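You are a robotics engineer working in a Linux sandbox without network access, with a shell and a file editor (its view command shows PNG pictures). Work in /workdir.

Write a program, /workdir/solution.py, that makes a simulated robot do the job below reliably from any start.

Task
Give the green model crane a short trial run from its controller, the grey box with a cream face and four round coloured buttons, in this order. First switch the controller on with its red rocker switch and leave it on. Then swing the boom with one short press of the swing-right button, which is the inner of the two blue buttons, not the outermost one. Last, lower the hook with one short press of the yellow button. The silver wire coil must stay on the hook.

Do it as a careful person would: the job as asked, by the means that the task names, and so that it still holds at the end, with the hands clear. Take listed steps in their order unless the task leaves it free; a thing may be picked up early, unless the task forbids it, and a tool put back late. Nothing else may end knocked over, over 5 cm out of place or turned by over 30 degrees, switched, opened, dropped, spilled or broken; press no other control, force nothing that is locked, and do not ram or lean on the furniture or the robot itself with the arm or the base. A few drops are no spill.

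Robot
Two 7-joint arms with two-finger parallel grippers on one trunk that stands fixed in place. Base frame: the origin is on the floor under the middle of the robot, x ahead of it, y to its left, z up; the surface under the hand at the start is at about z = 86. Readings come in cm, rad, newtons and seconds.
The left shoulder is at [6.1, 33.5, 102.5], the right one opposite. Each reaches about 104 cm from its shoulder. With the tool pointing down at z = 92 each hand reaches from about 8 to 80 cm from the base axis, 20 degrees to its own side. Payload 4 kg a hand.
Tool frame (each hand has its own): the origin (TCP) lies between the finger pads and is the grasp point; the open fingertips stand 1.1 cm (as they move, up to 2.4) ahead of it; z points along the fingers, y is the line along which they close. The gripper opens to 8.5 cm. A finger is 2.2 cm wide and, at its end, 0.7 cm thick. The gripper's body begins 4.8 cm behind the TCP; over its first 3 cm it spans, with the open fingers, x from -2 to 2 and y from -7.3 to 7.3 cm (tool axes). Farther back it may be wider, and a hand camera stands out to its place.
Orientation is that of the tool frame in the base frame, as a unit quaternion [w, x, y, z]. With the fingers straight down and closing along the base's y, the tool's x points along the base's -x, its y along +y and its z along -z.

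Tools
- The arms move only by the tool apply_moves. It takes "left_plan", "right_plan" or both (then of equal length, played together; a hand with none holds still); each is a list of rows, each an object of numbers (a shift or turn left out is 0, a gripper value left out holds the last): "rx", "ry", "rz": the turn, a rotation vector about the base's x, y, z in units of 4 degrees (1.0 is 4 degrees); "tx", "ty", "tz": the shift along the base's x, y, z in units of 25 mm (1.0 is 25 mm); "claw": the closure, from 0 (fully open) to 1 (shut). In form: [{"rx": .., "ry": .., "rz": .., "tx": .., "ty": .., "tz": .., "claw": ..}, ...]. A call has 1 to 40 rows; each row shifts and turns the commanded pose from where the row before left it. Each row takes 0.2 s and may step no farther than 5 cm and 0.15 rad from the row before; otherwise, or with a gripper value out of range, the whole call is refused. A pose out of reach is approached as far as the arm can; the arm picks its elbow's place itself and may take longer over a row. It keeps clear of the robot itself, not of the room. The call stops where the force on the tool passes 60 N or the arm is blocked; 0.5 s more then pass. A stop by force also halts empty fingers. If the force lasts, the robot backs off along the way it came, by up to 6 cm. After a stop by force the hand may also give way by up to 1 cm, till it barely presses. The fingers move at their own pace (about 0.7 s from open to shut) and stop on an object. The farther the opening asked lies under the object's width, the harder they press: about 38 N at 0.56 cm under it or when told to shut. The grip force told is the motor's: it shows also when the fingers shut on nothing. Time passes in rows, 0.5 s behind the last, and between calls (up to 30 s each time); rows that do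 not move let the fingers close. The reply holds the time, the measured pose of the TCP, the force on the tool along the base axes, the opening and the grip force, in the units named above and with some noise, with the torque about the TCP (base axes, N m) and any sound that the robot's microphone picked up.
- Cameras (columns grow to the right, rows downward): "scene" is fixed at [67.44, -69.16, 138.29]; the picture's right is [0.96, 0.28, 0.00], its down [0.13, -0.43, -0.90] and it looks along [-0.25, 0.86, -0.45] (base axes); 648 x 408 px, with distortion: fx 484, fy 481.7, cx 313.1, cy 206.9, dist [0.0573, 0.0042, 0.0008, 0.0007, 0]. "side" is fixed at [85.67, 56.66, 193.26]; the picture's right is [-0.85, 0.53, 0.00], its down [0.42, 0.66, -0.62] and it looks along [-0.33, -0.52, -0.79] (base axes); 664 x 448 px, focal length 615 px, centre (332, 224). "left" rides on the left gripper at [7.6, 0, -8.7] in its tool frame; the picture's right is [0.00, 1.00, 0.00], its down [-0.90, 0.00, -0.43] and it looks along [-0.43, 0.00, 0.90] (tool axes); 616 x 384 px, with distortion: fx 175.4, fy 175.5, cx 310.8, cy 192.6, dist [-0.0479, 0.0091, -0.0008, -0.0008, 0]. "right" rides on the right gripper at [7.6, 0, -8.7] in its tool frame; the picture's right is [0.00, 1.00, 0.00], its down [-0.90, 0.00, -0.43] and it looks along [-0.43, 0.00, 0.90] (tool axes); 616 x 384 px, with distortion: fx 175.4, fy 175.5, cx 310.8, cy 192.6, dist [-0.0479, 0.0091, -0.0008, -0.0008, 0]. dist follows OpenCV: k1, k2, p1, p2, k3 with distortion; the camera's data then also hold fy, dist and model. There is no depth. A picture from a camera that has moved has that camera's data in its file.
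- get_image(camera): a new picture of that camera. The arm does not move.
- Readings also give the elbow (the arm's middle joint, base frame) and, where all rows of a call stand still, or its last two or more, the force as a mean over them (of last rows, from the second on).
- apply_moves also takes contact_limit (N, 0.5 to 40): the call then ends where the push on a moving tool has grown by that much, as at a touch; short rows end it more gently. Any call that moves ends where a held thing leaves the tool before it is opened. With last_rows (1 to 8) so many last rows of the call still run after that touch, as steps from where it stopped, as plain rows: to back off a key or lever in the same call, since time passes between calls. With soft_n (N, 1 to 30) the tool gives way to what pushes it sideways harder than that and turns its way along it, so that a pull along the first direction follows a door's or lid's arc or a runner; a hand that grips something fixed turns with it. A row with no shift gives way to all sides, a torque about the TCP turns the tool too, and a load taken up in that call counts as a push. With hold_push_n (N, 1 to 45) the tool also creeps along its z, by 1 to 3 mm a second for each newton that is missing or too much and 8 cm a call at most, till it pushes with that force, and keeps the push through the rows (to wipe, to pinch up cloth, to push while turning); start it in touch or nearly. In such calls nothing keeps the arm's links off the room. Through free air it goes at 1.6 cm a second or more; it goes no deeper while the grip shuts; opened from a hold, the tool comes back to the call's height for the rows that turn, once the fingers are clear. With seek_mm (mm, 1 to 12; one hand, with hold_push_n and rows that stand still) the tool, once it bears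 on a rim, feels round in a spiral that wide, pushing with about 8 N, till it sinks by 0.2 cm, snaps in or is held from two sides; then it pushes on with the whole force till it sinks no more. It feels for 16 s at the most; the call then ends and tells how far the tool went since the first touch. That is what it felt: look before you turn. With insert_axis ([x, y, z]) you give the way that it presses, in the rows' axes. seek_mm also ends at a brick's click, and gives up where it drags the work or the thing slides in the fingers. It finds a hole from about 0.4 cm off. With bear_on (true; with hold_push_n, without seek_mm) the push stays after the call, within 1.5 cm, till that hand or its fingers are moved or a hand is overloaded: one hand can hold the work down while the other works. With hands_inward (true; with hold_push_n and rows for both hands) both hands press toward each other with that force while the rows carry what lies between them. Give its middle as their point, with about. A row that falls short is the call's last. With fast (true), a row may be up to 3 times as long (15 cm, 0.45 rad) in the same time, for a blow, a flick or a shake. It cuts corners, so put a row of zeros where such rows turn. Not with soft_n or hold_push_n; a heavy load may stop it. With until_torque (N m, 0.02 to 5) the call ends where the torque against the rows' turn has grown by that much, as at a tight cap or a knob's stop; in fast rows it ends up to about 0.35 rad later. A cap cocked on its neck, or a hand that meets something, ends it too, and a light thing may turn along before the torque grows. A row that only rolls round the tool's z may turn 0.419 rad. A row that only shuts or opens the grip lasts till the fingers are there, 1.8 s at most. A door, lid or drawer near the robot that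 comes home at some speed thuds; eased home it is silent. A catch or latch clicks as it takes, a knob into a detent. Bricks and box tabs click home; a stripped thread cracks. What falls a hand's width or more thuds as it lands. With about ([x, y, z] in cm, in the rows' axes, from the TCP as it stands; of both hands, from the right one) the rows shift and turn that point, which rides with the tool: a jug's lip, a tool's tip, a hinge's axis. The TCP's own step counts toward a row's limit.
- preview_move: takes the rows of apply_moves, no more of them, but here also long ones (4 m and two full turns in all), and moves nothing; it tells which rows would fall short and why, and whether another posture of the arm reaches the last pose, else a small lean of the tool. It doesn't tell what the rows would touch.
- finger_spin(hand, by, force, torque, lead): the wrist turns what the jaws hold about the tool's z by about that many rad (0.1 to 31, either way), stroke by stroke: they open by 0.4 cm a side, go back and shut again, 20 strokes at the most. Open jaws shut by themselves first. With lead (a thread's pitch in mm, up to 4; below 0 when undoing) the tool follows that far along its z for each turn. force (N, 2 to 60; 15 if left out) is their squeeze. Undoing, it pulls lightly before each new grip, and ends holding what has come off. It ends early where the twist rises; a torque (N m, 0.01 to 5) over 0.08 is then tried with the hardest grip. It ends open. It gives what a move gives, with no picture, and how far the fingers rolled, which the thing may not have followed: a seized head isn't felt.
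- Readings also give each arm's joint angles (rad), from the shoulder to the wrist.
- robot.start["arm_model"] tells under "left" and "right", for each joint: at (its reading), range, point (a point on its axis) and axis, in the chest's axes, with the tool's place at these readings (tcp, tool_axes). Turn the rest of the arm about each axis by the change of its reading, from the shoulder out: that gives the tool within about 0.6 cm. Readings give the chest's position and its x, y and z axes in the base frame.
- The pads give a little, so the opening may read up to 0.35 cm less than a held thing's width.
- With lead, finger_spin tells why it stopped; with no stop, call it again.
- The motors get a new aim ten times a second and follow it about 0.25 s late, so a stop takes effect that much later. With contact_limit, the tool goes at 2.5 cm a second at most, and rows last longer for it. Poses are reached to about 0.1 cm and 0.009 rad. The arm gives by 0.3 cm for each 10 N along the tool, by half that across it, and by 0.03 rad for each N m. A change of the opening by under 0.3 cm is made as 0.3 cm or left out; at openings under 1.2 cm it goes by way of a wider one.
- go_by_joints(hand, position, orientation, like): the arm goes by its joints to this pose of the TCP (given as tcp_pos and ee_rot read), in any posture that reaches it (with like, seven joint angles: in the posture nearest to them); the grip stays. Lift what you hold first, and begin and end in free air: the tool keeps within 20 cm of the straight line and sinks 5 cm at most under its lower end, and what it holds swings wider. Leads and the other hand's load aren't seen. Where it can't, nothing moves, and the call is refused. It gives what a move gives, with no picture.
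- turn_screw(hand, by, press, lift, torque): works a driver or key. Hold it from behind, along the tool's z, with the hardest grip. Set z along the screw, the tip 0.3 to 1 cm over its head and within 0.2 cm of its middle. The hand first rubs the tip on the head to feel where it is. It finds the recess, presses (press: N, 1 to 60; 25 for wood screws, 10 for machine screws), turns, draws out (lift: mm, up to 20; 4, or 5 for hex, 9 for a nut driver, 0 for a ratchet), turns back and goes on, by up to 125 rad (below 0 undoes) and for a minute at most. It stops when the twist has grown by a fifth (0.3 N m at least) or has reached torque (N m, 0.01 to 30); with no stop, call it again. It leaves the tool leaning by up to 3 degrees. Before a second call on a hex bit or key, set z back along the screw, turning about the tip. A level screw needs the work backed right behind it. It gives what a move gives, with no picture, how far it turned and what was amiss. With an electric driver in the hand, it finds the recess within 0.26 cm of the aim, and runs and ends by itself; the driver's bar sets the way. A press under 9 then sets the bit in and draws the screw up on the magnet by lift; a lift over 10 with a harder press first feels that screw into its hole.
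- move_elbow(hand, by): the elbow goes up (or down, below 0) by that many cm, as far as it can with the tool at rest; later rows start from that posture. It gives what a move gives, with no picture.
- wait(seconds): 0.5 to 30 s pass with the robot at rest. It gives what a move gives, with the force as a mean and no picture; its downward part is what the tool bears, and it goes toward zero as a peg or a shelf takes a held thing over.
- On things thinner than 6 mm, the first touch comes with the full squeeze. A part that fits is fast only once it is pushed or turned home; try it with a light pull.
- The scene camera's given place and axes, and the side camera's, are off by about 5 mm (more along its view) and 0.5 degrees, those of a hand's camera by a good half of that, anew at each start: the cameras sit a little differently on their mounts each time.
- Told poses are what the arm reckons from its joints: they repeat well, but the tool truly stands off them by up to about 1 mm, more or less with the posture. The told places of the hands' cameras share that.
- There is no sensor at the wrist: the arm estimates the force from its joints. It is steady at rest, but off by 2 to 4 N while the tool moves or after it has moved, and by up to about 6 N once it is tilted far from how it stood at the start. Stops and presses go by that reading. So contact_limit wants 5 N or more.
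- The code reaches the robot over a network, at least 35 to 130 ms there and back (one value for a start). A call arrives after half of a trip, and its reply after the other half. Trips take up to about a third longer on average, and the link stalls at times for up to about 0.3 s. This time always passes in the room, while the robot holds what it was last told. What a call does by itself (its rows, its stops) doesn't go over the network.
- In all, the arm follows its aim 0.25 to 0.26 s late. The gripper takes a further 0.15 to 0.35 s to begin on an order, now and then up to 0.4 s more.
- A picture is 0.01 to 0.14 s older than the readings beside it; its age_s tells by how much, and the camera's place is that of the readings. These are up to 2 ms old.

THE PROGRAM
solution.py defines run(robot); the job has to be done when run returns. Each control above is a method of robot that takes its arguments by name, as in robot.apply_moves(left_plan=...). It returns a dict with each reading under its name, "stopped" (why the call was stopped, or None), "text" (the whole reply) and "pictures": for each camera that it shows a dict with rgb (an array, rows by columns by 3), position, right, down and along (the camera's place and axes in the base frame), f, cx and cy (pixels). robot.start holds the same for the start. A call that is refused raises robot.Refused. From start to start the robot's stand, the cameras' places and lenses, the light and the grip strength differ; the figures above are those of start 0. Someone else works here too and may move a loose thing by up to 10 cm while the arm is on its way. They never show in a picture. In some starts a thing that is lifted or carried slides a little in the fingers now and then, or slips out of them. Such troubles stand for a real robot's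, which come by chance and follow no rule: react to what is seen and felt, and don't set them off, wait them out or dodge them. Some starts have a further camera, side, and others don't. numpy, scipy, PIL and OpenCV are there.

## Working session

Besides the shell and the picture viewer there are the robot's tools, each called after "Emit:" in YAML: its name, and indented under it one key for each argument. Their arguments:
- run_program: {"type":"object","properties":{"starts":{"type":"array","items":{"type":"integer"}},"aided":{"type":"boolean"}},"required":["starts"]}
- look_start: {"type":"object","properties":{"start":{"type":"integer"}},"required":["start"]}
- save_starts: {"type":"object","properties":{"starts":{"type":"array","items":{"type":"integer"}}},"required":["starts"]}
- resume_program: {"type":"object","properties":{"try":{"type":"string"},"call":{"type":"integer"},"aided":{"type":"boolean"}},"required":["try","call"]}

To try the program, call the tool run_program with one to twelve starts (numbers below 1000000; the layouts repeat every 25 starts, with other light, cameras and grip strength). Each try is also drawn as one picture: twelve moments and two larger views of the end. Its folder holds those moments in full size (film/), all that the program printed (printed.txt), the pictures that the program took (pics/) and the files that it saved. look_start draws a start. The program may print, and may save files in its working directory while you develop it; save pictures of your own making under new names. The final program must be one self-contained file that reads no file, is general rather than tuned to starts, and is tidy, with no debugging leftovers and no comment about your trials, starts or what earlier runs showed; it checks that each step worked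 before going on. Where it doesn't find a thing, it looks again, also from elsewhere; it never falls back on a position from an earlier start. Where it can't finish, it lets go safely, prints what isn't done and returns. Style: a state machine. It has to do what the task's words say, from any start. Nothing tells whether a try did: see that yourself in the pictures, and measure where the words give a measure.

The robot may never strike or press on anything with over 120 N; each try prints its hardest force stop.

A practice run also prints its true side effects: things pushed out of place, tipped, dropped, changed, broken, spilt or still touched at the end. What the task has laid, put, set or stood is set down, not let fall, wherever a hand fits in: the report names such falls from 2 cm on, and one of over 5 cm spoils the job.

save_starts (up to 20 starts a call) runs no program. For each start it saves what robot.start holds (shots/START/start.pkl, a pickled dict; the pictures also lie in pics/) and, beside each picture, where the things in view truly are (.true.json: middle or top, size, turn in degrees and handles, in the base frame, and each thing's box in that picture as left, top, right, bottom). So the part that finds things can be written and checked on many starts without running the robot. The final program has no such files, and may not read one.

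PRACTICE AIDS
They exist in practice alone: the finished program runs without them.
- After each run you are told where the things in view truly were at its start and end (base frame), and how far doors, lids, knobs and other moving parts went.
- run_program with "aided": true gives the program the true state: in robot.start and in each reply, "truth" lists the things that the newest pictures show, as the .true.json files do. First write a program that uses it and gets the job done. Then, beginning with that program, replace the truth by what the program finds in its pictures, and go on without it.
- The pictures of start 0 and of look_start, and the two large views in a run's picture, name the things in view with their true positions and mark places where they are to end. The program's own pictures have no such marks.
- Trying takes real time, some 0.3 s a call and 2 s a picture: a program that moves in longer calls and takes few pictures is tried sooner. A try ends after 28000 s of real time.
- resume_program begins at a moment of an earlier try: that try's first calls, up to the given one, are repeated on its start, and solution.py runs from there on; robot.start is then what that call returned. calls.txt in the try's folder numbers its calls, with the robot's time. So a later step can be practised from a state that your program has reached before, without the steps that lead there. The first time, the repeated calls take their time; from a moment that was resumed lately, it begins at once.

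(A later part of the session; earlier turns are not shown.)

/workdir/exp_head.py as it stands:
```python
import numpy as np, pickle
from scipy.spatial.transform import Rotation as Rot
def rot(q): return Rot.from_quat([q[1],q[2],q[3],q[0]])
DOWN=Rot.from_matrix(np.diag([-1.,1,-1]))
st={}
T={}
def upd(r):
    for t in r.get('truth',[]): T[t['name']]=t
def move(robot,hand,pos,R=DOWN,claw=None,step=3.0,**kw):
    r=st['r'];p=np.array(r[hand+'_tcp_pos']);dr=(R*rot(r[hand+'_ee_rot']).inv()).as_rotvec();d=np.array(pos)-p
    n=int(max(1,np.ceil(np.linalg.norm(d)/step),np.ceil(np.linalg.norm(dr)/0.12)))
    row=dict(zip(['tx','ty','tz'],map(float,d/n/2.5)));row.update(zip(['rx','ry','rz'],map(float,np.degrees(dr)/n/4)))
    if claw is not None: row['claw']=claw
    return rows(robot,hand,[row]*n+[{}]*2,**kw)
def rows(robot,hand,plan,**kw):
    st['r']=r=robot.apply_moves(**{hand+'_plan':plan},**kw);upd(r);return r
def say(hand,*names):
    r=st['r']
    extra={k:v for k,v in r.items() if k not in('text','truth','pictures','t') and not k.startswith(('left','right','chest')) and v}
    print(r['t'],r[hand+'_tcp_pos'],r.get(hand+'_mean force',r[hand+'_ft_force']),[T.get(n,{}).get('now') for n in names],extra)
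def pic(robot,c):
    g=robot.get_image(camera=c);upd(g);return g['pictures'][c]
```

Emit:
run_program:
  starts: [0]
  aided: true

```text
start 0: the program ran to its end; ended at 98 s after 76 calls; force stops 0; side effects: none; picture: runs/003_start0/film.png
truly, at the start (base frame, cm): crane power switch middle [62.9, 7.3, 90.3], turned to -12.0 degrees (shut -12.0, open 12.0); swing right button middle [59.2, 4.4, 90.3], slid to -0.0 (shut 0.0, open 0.3); hook down button middle [59.2, -3.0, 90.3], slid to -0.0 (shut 0.0, open 0.3); solder coil middle [67.3, -20.5, 91.7], turned -118.0 degrees; swing left button middle [59.2, 7.4, 90.3], slid to -0.0 (shut 0.0, open 0.3); hook up button middle [59.2, 0.0, 90.3], slid to -0.0 (shut 0.0, open 0.3); speed dial middle [62.7, -2.5, 90.7], turned to -0.0 degrees (shut -60.0, open 60.0); crane hook middle [67.3, -20.5, 93.7], turned to -0.0 degrees (shut -100.0, open 100.0); crane controller middle [60.8, 2.2, 88.0], turned -90.0 degrees; control cable middle [61.7, -12.7, 86.3]; crane controller cord middle [56.7, 35.1, 87.0]; connector box middle [65.2, -20.9, 88.0], turned -85.0 degrees; blue shop towel middle [42.3, 46.3, 86.1], its own corners [[31.6, 56.0, 86.2], [32.4, 36.2, 86.1], [52.3, 37.0, 86.1], [51.5, 56.7, 86.2]], 100% lying open; practice circuit board middle [66.8, 22.0, 86.5], turned -90.0 degrees; crane boom middle [72.0, -25.4, 95.2], turned to -0.0 degrees (shut 0.0, open 360.0); driver board middle [67.2, -18.1, 87.0], turned -90.0 degrees
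truly, at the end (base frame, cm): crane power switch middle [62.9, 7.1, 90.3], turned to 12.0 degrees (shut -12.0, open 12.0); swing right button middle [59.2, 4.4, 90.3], slid to -0.0 (shut 0.0, open 0.3); hook down button middle [59.2, -3.0, 90.3], slid to -0.0 (shut 0.0, open 0.3); solder coil middle [67.3, -20.5, 91.7], turned -118.0 degrees; swing left button middle [59.2, 7.4, 90.3], slid to -0.0 (shut 0.0, open 0.3); hook up button middle [59.2, 0.0, 90.3], slid to -0.0 (shut 0.0, open 0.3); crane controller middle [60.8, 2.2, 88.0], turned -90.0 degrees; speed dial middle [62.7, -2.5, 90.7], turned to 0.0 degrees (shut -60.0, open 60.0); paper clip middle [70.2, -5.2, 86.0], turned -61.0 degrees; control cable middle [61.7, -12.7, 86.3]; orange pliers middle [77.3, -1.1, 86.5], turned -90.0 degrees; practice circuit board middle [66.8, 22.0, 86.5], turned -90.0 degrees; pliers handle middle [78.6, 3.0, 86.6], turned to 0.0 degrees (shut 0.0, open 32.0); clamp jaw middle [82.3, -0.6, 104.7], turned to -3.4 degrees (shut -50.0, open 14.0); hoist line middle [67.3, -20.5, 100.5], turned to -0.0 degrees (shut -80.0, open 80.0); hoist line middle [67.3, -20.5, 99.1], slid to 0.0 (shut -1.5, open 2.4)
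truly, parts that move: crane power switch turns from -12 (shut) to 12 (open) degrees: -12 at the start, -12 to 12 on the way, 12 at the end; swing right button slides from 0 (shut) to 3 (open) mm: -0 at the start, -0 to 3 on the way, -0 at the end; hook down button slides from 0 (shut) to 3 (open) mm: -0 at the start, -0 to -0 on the way, -0 at the end; swing left button slides from 0 (shut) to 3 (open) mm: -0 at the start, -0 to -0 on the way, -0 at the end; hook up button slides from 0 (shut) to 3 (open) mm: -0 at the start, -0 to -0 on the way, -0 at the end; speed dial turns from -60 (shut) to 60 (open) degrees: -0 at the start, -0 to -0 on the way, 0 at the end; crane hook turns from -100 (shut) to 100 (open) degrees: -0 at the start, -0 to -0 on the way, -0 at the end; crane boom turns from 0 (shut) to 360 (open) degrees: -0 at the start, -0 to -0 on the way, -0 at the end
 4.43, 92.67] [-0.34, 1.18, 8.22] [0.3] {}
33.7 [59.17, 4.43, 92.67] [-0.35, 1.17, 8.15] [0.3] {}
35.1 [59.17, 4.43, 92.67] [-0.74, 1.42, 9.59] [0.3] {}
36.4 [59.17, 4.43, 92.67] [-0.71, 1.4, 9.58] [0.3] {}
37.7 [59.17, 4.43, 92.67] [-1.08, 1.66, 10.96] [0.3] {}
39.1 [59.17, 4.43, 92.67] [-1.11, 1.64, 10.92] [0.3] {}
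40.4 [59.17, 4.43, 92.67] [-0.72, 1.35, 9.56] [0.3] {}
41.8 [59.17, 4.43, 92.67] [-0.4, 1.15, 8.26] [0.3] {}
43.1 [59.17, 4.43, 92.68] [-0.03, 0.96, 6.95] [0.3] {}
44.5 [59.17, 4.43, 92.68] [0.33, 0.78, 5.62] [0.3] {}
45.8 [59.17, 4.43, 92.68] [0.36, 0.77, 5.43] [0.3] {}
47.1 [59.18, 4.43, 92.69] [0.79, 0.55, 4.17] [0.3] {}
48.5 [59.18, 4.44, 92.79] [1.06, 0.26, 2.9] [0.2] {}
49.8 [59.18, 4.4, 92.88] [1.17, 0.1, 2.37] [0.11] {}
54.9 [62.95, 6.15, 93.58] [0.62, -0.46, 0.27] [-12.0] {}
56.2 [62.96, 6.15, 93.59] [0.59, -0.46, 0.28] [-12.0] {}
57.5 [62.94, 6.13, 93.47] [0.4, -0.48, 0.29] [-12.0] {}
58.9 [62.95, 6.13, 93.48] [0.36, -0.51, 0.34] [-12.0] {}
60.2 [62.95, 6.16, 93.37] [0.26, -0.42, 0.24] [-12.0] {}
61.6 [62.95, 6.16, 93.38] [0.26, -0.43, 0.27] [-12.0] {}
62.9 [62.97, 6.15, 93.28] [0.4, -0.76, 0.1] [-12.0] {}
64.3 [62.97, 6.15, 93.28] [0.39, -0.71, 0.06] [-12.0] {}
65.6 [62.97, 6.13, 93.25] [0.33, -0.95, 1.55] [-11.1] {}
66.9 [62.97, 6.13, 93.25] [0.56, -1.27, 2.0] [-11.1] {}
68.3 [62.97, 6.13, 93.24] [0.44, -1.13, 2.48] [-10.6] {}
69.6 [62.96, 6.18, 93.06] [0.51, -0.4, 0.81] [12.0] {'heard': 'click'}
71.0 [62.94, 6.15, 92.97] [0.73, -0.05, -0.17] [12.0] {}
72.3 [62.94, 6.15, 92.98] [0.78, 0.01, -0.2] [12.0] {}
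73.7 [62.95, 6.14, 92.93] [1.05, -0.02, 0.95] [12.0] {}
75.0 [62.95, 6.15, 92.92] [0.86, 0.11, 1.99] [12.0] {}
76.4 [62.95, 6.15, 92.92] [0.98, 0.1, 2.34] [12.0] {}
77.7 [62.96, 6.16, 92.93] [0.61, 0.25, 3.62] [12.0] {}
79.0 [62.96, 6.16, 92.93] [0.57, 0.24, 3.6] [12.0] {}
80.4 [62.95, 6.16, 92.92] [0.23, 0.45, 4.93] [12.0] {}
81.7 [62.96, 6.16, 92.92] [0.28, 0.43, 4.91] [12.0] {}
83.1 [62.96, 6.16, 92.92] [0.27, 0.43, 4.91] [12.0] {}
84.4 [62.96, 6.16, 92.92] [-0.09, 0.64, 6.31] [12.0] {}
85.8 [62.96, 6.16, 92.92] [-0.06, 0.65, 6.32] [12.0] {}
87.1 [62.96, 6.16, 92.91] [-0.44, 0.87, 7.65] [12.0] {}
88.5 [62.96, 6.15, 92.91] [-0.43, 0.89, 7.68] [12.0] {}
89.8 [62.96, 6.15, 92.91] [-0.8, 1.13, 9.02] [12.0] {}
91.2 [62.96, 6.15, 92.91] [-0.76, 1.06, 9.03] [12.0] {}
92.5 [62.96, 6.15, 92.91] [-1.2, 1.31, 10.37] [12.0] {}
93.8 [62.96, 6.15, 92.91] [-1.18, 1.23, 10.37] [12.0] {}
95.2 [62.87, 6.24, 95.25] [0.66, 0.92, -1.14] [12.0] {}
```

```bash
cd /workdir; head -22 runs/003_start0/printed.txt; python3 -c "
import pickle,cv2,numpy as np
o=pickle.load(open('runs/003_start0/out.pkl','rb'))
ims=[cv2.resize(g['rgb'][100:300,170:450,::-1],None,fx=3,fy=3,interpolation=cv2.INTER_CUBIC) for g in o]
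cv2.imwrite('v/a.png',np.vstack([np.hstack(ims[0:2]),np.hstack(ims[2:4][::-1])]))
"
```

```text
6.8 [59.15, 4.43, 93.26] [0.91, 0.39, 0.39] [-0.0] {}
8.2 [59.15, 4.43, 93.16] [0.9, 0.12, 0.42] [-0.0] {}
9.5 [59.15, 4.43, 93.17] [0.89, 0.13, 0.45] [-0.0] {}
10.9 [59.13, 4.43, 93.05] [0.56, -0.06, 0.91] [-0.0] {}
12.2 [59.14, 4.43, 93.06] [0.56, -0.04, 0.93] [-0.0] {}
13.6 [59.15, 4.44, 93.01] [0.48, 0.22, 1.65] [-0.0] {}
14.9 [59.16, 4.43, 93.01] [0.45, 0.35, 1.61] [-0.0] {}
16.2 [59.17, 4.41, 92.92] [0.65, 0.29, 2.47] [0.06] {}
17.6 [59.16, 4.42, 92.84] [0.7, 0.27, 2.76] [0.12] {}
18.9 [59.16, 4.42, 92.79] [0.71, 0.31, 3.0] [0.17] {}
20.3 [59.16, 4.42, 92.79] [0.8, 0.28, 3.05] [0.17] {}
21.6 [59.18, 4.43, 92.77] [0.73, 0.34, 3.33] [0.23] {'heard': 'click'}
23.0 [59.18, 4.43, 92.73] [0.83, 0.32, 3.5] [0.26] {}
24.3 [59.17, 4.43, 92.69] [0.86, 0.33, 3.83] [0.3] {}
25.6 [59.17, 4.43, 92.69] [0.85, 0.37, 3.98] [0.3] {}
27.0 [59.17, 4.43, 92.68] [0.48, 0.65, 5.45] [0.3] {}
28.3 [59.17, 4.43, 92.68] [0.53, 0.68, 5.49] [0.3] {}
29.7 [59.17, 4.43, 92.68] [0.09, 0.95, 6.85] [0.3] {}
31.0 [59.17, 4.43, 92.68] [0.09, 0.89, 6.79] [0.3] {}
32.4 [59.17, 4.43, 92.67] [-0.34, 1.18, 8.22] [0.3] {}
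33.7 [59.17, 4.43, 92.67] [-0.35, 1.17, 8.15] [0.3] {}
35.1 [59.17, 4.43, 92.67] [-0.74, 1.42, 9.59] [0.3] {}
```

View /workdir/v/a.png

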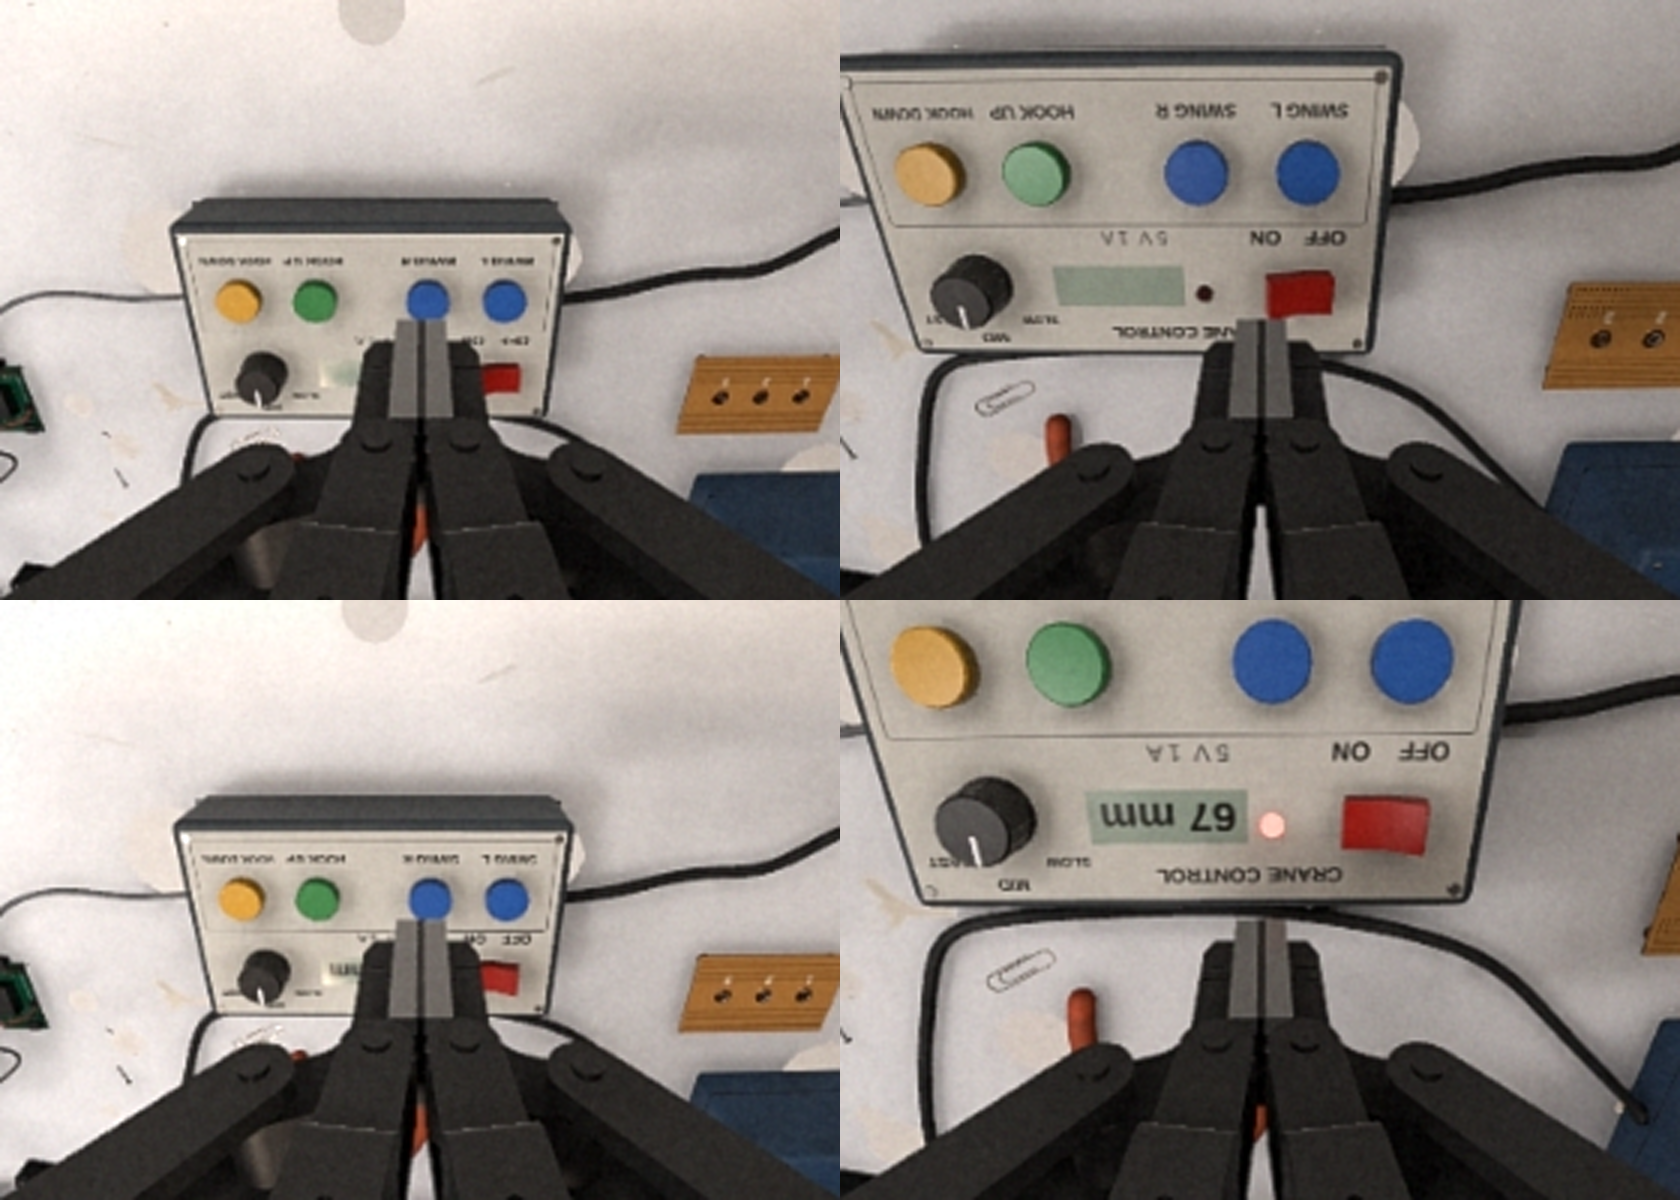

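```bash
cd /workdir; cat exp_head.py > solution.py; cat >> solution.py <<'E'
def crane():
    print([(n,T[n].get('now'),T[n]['centre']) for n in('crane boom','hoist line','solder coil','crane hook') if n in T])
def run(robot):
    st['r']=robot.start;upd(robot.start)
    c=np.array(T['crane controller']['centre']);out=[]
    move(robot,'right',c+[-8,-30,14],R=Rot.from_euler('y',-40,degrees=True)*DOWN)
    move(robot,'left',c+[-4,2,12],claw=1.0)
    out.append(pic(robot,'right'));crane()
    b=np.array(T['crane power switch']['pivot'])+[0,-1.0,0]
    move(robot,'left',b+[0,0,6]);move(robot,'left',b+[0,0,4.2])
    r=rows(robot,'left',[{'tz':-0.06}]*14,contact_limit=7);say('left','crane power switch');print(r['text'])
    move(robot,'left',b+[0,0,6]);say('left','crane power switch')
    move(robot,'left',c+[3,2,7]);out.append(pic(robot,'left'))
    for n in('swing right button','hook down button'):
        b=np.array(T[n]['centre'])
        move(robot,'left',b+[0,0,5]);move(robot,'left',b+[0,0,3.3]);say('left',n)
        r=rows(robot,'left',[{'tz':-1.3/2.5},{},{'tz':1.3/2.5},{'tz':0.5}]);say('left',n);print(r['text'])
        pic(robot,'right');crane()
        move(robot,'left',c+[3,2,7]);out.append(pic(robot,'right'));crane();out.append(pic(robot,'left'))
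        robot.wait(seconds=3);pic(robot,'right');crane()
    pickle.dump(out,open('out.pkl','wb'))
E
```

```text
(no output)
```

Emit:
run_program:
  starts: [0]
  aided: true

```text
start 0: the program ran to its end; ended at 33 s after 27 calls; force stops 0; side effects: none; picture: runs/004_start0/film.png
truly, at the start (base frame, cm): crane power switch middle [62.9, 7.3, 90.3], turned to -12.0 degrees (shut -12.0, open 12.0); swing right button middle [59.2, 4.4, 90.3], slid to -0.0 (shut 0.0, open 0.3); hook down button middle [59.2, -3.0, 90.3], slid to -0.0 (shut 0.0, open 0.3); solder coil middle [67.3, -20.5, 91.7], turned -118.0 degrees; swing left button middle [59.2, 7.4, 90.3], slid to -0.0 (shut 0.0, open 0.3); hook up button middle [59.2, 0.0, 90.3], slid to -0.0 (shut 0.0, open 0.3); speed dial middle [62.7, -2.5, 90.7], turned to -0.0 degrees (shut -60.0, open 60.0); crane hook middle [67.3, -20.5, 93.7], turned to -0.0 degrees (shut -100.0, open 100.0); crane controller middle [60.8, 2.2, 88.0], turned -90.0 degrees; control cable middle [61.7, -12.7, 86.3]; crane controller cord middle [56.7, 35.1, 87.0]; connector box middle [65.2, -20.9, 88.0], turned -85.0 degrees; blue shop towel middle [42.3, 46.3, 86.1], its own corners [[31.6, 56.0, 86.2], [32.4, 36.2, 86.1], [52.3, 37.0, 86.1], [51.5, 56.7, 86.2]], 100% lying open; practice circuit board middle [66.8, 22.0, 86.5], turned -90.0 degrees; crane boom middle [72.0, -25.4, 95.2], turned to -0.0 degrees (shut 0.0, open 360.0); driver board middle [67.2, -18.1, 87.0], turned -90.0 degrees
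truly, at the end (base frame, cm): crane power switch middle [62.9, 7.1, 90.3], turned to 12.0 degrees (shut -12.0, open 12.0); swing right button middle [59.2, 4.4, 90.3], slid to -0.0 (shut 0.0, open 0.3); hook down button middle [59.2, -3.0, 90.3], slid to -0.0 (shut 0.0, open 0.3); solder coil middle [68.3, -19.6, 91.2], turned -128.0 degrees; swing left button middle [59.2, 7.4, 90.3], slid to -0.0 (shut 0.0, open 0.3); crane controller middle [60.8, 2.2, 88.0], turned -90.0 degrees; hook up button middle [59.2, 0.0, 90.3], slid to -0.0 (shut 0.0, open 0.3); speed dial middle [62.7, -2.5, 90.7], turned to -0.0 degrees (shut -60.0, open 60.0); paper clip middle [70.2, -5.2, 86.0], turned -61.0 degrees; orange pliers middle [77.3, -1.1, 86.5], turned -90.0 degrees; pliers handle middle [78.6, 3.0, 86.6], turned to 0.0 degrees (shut 0.0, open 32.0); hoist line middle [68.4, -19.6, 95.8], slid to 0.52 (shut -4.4, open 6.9); control cable middle [61.7, -12.7, 86.3]; crane hook middle [68.4, -19.6, 93.2], turned to -0.1 degrees (shut -100.0, open 100.0); black mains cable middle [80.0, -3.8, 86.8]; connector box middle [65.2, -20.9, 88.0], turned -85.0 degrees
truly, parts that move: crane power switch turns from -12 (shut) to 12 (open) degrees: -12 at the start, -12 to 12 on the way, 12 at the end; swing right button slides from 0 (shut) to 3 (open) mm: -0 at the start, -0 to -0 on the way, -0 at the end; hook down button slides from 0 (shut) to 3 (open) mm: -0 at the start, -0 to -0 on the way, -0 at the end; swing left button slides from 0 (shut) to 3 (open) mm: -0 at the start, -0 to -0 on the way, -0 at the end; hook up button slides from 0 (shut) to 3 (open) mm: -0 at the start, -0 to -0 on the way, -0 at the end; speed dial turns from -60 (shut) to 60 (open) degrees: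 -0 at the start, -0 to -0 on the way, -0 at the end; crane hook turns from -100 (shut) to 100 (open) degrees: -0 at the start, -0.1 to -0 on the way, -0.1 at the end; crane boom turns from 0 (shut) to 360 (open) degrees: -0 at the start, -10 to -0 on the way, -10 at the end
eft_finger_force: 29.7
left_joint angles: [0.337, 0.815, -0.368, 0.983, 0.269, 1.384, 2.499]
left_elbow: [35.0, 23.5, 131.5]
right_tcp_pos: [52.86, -27.77, 102.0]
right_ee_rot: [0.344, 0.001, 0.939, -0.002]
right_ft_force: [0.5, 2.3, -1.4]
right_wrist_torque: [-0.32, -0.27, -0.14]
right_opening: 8.52
right_finger_force: 0.0
right_joint angles: [0.367, 0.049, 0.185, 2.164, 0.454, 0.262, 2.553]
right_elbow: [8.2, -32.7, 144.51]
left joints allow a turn about the tool's z of: [0.698, -6.109]
chest position: [0.01, 0.0, 102.51]
chest axes: [[1.0, 0.0, 0.0], [0.0, 1.0, 0.0], [0.0, 0.0, 1.0]]
heard: click, click
[('crane boom', -10.0, [72.1, -25.3, 95.2]), ('solder coil', None, [68.0, -19.9, 91.7]), ('crane hook', -0.0, [68.1, -19.8, 93.7])]
[('crane boom', -10.0, [72.1, -25.3, 95.2]), ('solder coil', None, [68.5, -19.5, 91.7]), ('crane hook', -0.0, [68.5, -19.5, 93.7])]
[('crane boom', -10.0, [72.1, -25.3, 95.2]), ('hoist line', 0.0, [68.3, -19.7, 96.3]), ('solder coil', None, [68.3, -19.7, 91.7]), ('crane hook', -0.1, [68.3, -19.7, 93.7])]
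25.9 [59.2, -3.01, 93.62] [0.87, 0.38, -0.21] [-0.0] {}
27.2 [59.19, -3.03, 94.86] [1.1, -0.2, -1.5] [-0.0] {'heard': 'click, click'}
t: 27.2
left_tcp_pos: [59.19, -3.03, 94.86]
left_ee_rot: [-0.001, 0.002, 1.0, 0.002]
left_ft_force: [1.1, -0.2, -1.5]
left_wrist_torque: [0.0, 0.05, -0.15]
left_opening: 0.0
left_finger_force: 30.6
left_joint angles: [0.478, 0.93, -0.358, 0.745, 0.286, 1.504, 2.426]
left_elbow: [36.1, 18.01, 127.79]
right_tcp_pos: [52.85, -27.77, 102.0]
right_ee_rot: [0.344, 0.001, 0.939, -0.002]
right_ft_force: [0.6, 2.3, -1.3]
right_wrist_torque: [-0.3, -0.27, -0.14]
right_opening: 8.52
right_finger_force: 0.1
right_joint angles: [0.367, 0.049, 0.185, 2.164, 0.454, 0.262, 2.553]
right_elbow: [8.2, -32.7, 144.51]
left joints allow a turn about the tool's z of: [0.698, -5.934]
chest position: [0.01, 0.0, 102.51]
chest axes: [[1.0, 0.0, 0.0], [0.0, 1.0, 0.0], [0.0, 0.0, 1.0]]
heard: click, click
[('crane boom', -10.0, [72.1, -25.3, 95.2]), ('hoist line', 0.52, [68.4, -19.6, 95.8]), ('solder coil', None, [68.3, -19.6, 91.2]), ('crane hook', -0.1, [68.4, -19.6, 93.2])]
[('crane boom', -10.0, [72.1, -25.3, 95.2]), ('hoist line', 0.52, [68.4, -19.6, 95.8]), ('solder coil', None, [68.3, -19.6, 91.2]), ('crane hook', -0.1, [68.4, -19.6, 93.2])]
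[('crane boom', -10.0, [72.1, -25.3, 95.2]), ('hoist line', 0.52, [68.4, -19.6, 95.8]), ('solder coil', None, [68.3, -19.6, 91.2]), ('crane hook', -0.1, [68.4, -19.6, 93.2])]
```

```bash
cd /workdir; grep -v -E '^(left_|right_|chest|left j)' runs/004_start0/printed.txt | cut -c1-250; python3 -c "
import pickle,cv2,numpy as np
o=pickle.load(open('runs/004_start0/out.pkl','rb'))
print(len(o))
R=[cv2.resize(o[i]['rgb'][60:340,200:480,::-1],None,fx=2.2,fy=2.2,interpolation=cv2.INTER_CUBIC) for i in (0,2,4)]
L=[cv2.resize(o[i]['rgb'][100:240,170:450,::-1],None,fx=2.2,fy=2.2,interpolation=cv2.INTER_CUBIC) for i in (1,3,5)]
cv2.imwrite('v/a.png',np.vstack([np.hstack(R),np.hstack(L)]))
"
```

```text
[('crane boom', -0.0, [72.0, -25.4, 95.2]), ('solder coil', None, [67.3, -20.5, 91.7]), ('crane hook', -0.0, [67.3, -20.5, 93.7])]
11.8 [62.87, 6.17, 92.94] [-0.1, -0.2, 3.8] [12.0] {'stopped': "stopped in row 13 (left hand): the force on the tool changed by as much as was asked; the commanded pose now lies on the row's line, as far along as the tool got", 'heard': 'click', 'sto
t: 11.8
heard: click
stopped in row 13 (left hand): the force on the tool changed by as much as was asked; the commanded pose now lies on the row's line, as far along as the tool got
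13.1 [62.92, 6.24, 95.99] [0.32, -0.15, 0.53] [12.0] {}
16.8 [59.23, 4.29, 93.59] [-0.04, -0.3, 0.45] [-0.0] {}
18.1 [59.23, 4.32, 94.86] [0.5, 0.9, -0.6] [-0.0] {'heard': 'click, click'}
t: 18.1
heard: click, click
[('crane boom', -10.0, [72.1, -25.3, 95.2]), ('solder coil', None, [68.0, -19.9, 91.7]), ('crane hook', -0.0, [68.1, -19.8, 93.7])]
[('crane boom', -10.0, [72.1, -25.3, 95.2]), ('solder coil', None, [68.5, -19.5, 91.7]), ('crane hook', -0.0, [68.5, -19.5, 93.7])]
[('crane boom', -10.0, [72.1, -25.3, 95.2]), ('hoist line', 0.0, [68.3, -19.7, 96.3]), ('solder coil', None, [68.3, -19.7, 91.7]), ('crane hook', -0.1, [68.3, -19.7, 93.7])]
25.9 [59.2, -3.01, 93.62] [0.87, 0.38, -0.21] [-0.0] {}
27.2 [59.19, -3.03, 94.86] [1.1, -0.2, -1.5] [-0.0] {'heard': 'click, click'}
t: 27.2
heard: click, click
[('crane boom', -10.0, [72.1, -25.3, 95.2]), ('hoist line', 0.52, [68.4, -19.6, 95.8]), ('solder coil', None, [68.3, -19.6, 91.2]), ('crane hook', -0.1, [68.4, -19.6, 93.2])]
[('crane boom', -10.0, [72.1, -25.3, 95.2]), ('hoist line', 0.52, [68.4, -19.6, 95.8]), ('solder coil', None, [68.3, -19.6, 91.2]), ('crane hook', -0.1, [68.4, -19.6, 93.2])]
[('crane boom', -10.0, [72.1, -25.3, 95.2]), ('hoist line', 0.52, [68.4, -19.6, 95.8]), ('solder coil', None, [68.3, -19.6, 91.2]), ('crane hook', -0.1, [68.4, -19.6, 93.2])]
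6
```

View /workdir/v/a.png

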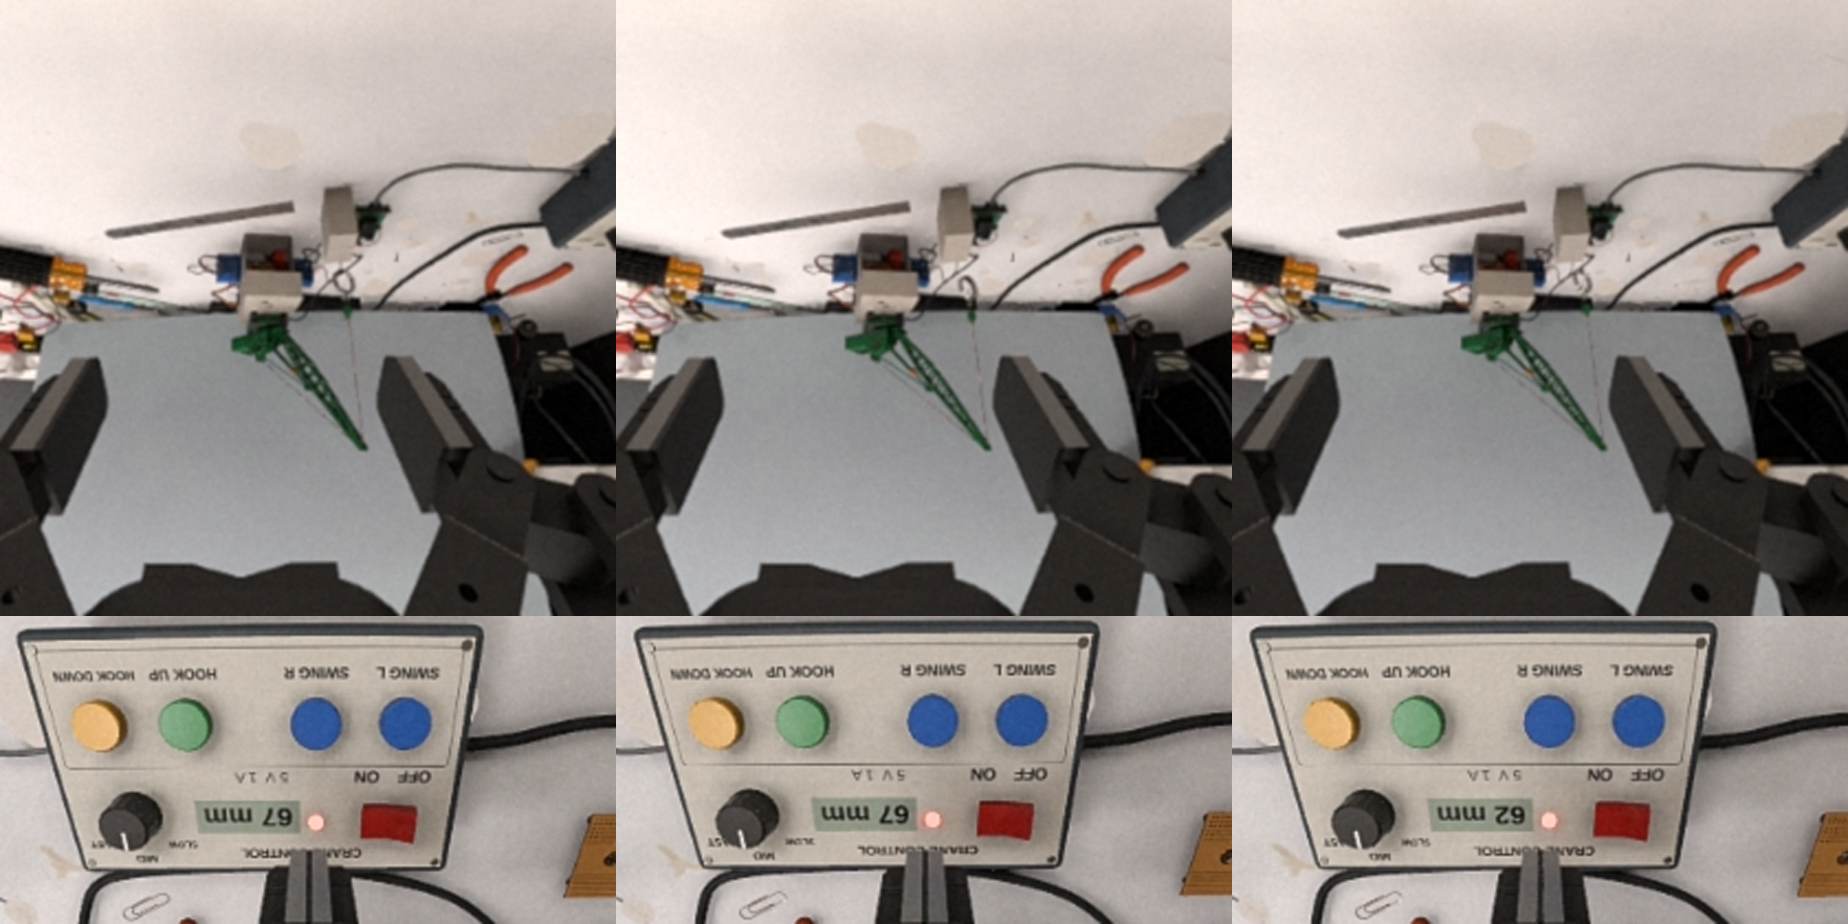

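```bash
cd /workdir; cat exp_head.py > solution.py; cat >> solution.py <<'E'
def crane():
    print([(n,T[n].get('now'),T[n]['centre']) for n in('crane boom','hoist line','solder coil','crane hook') if n in T])
def run(robot):
    st['r']=robot.start;upd(robot.start)
    c=np.array(T['crane controller']['centre']);out=[]
    hold={(60.8,2.2):0,(60.8,-2.8):2,(65.8,2.2):3,(65.8,-2.8):5}[(c[0],c[1])]
    move(robot,'right',c+[-5,-24,11],R=Rot.from_euler('y',-45,degrees=True)*DOWN)
    move(robot,'left',c+[-4,2,12],claw=1.0)
    out.append(pic(robot,'right'));crane()
    b=np.array(T['crane power switch']['pivot'])+[0,-1.0,0]
    move(robot,'left',b+[0,0,6]);move(robot,'left',b+[0,0,4.2])
    r=rows(robot,'left',[{'tz':-0.06}]*14,contact_limit=7);say('left','crane power switch')
    move(robot,'left',b+[0,0,6])
    for n in('swing right button','hook down button'):
        b=np.array(T[n]['centre'])
        move(robot,'left',b+[0,0,5]);move(robot,'left',b+[0,0,3.3]);say('left',n)
        r=rows(robot,'left',[{'tz':-1.3/2.5}]+[{}]*hold+[{'tz':1.3/2.5},{'tz':0.5}]);say('left',n)
        robot.wait(seconds=3);out.append(pic(robot,'right'));crane()
    print(hold)
    pickle.dump(out,open('out.pkl','wb'))
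E
```

```text
(no output)
```

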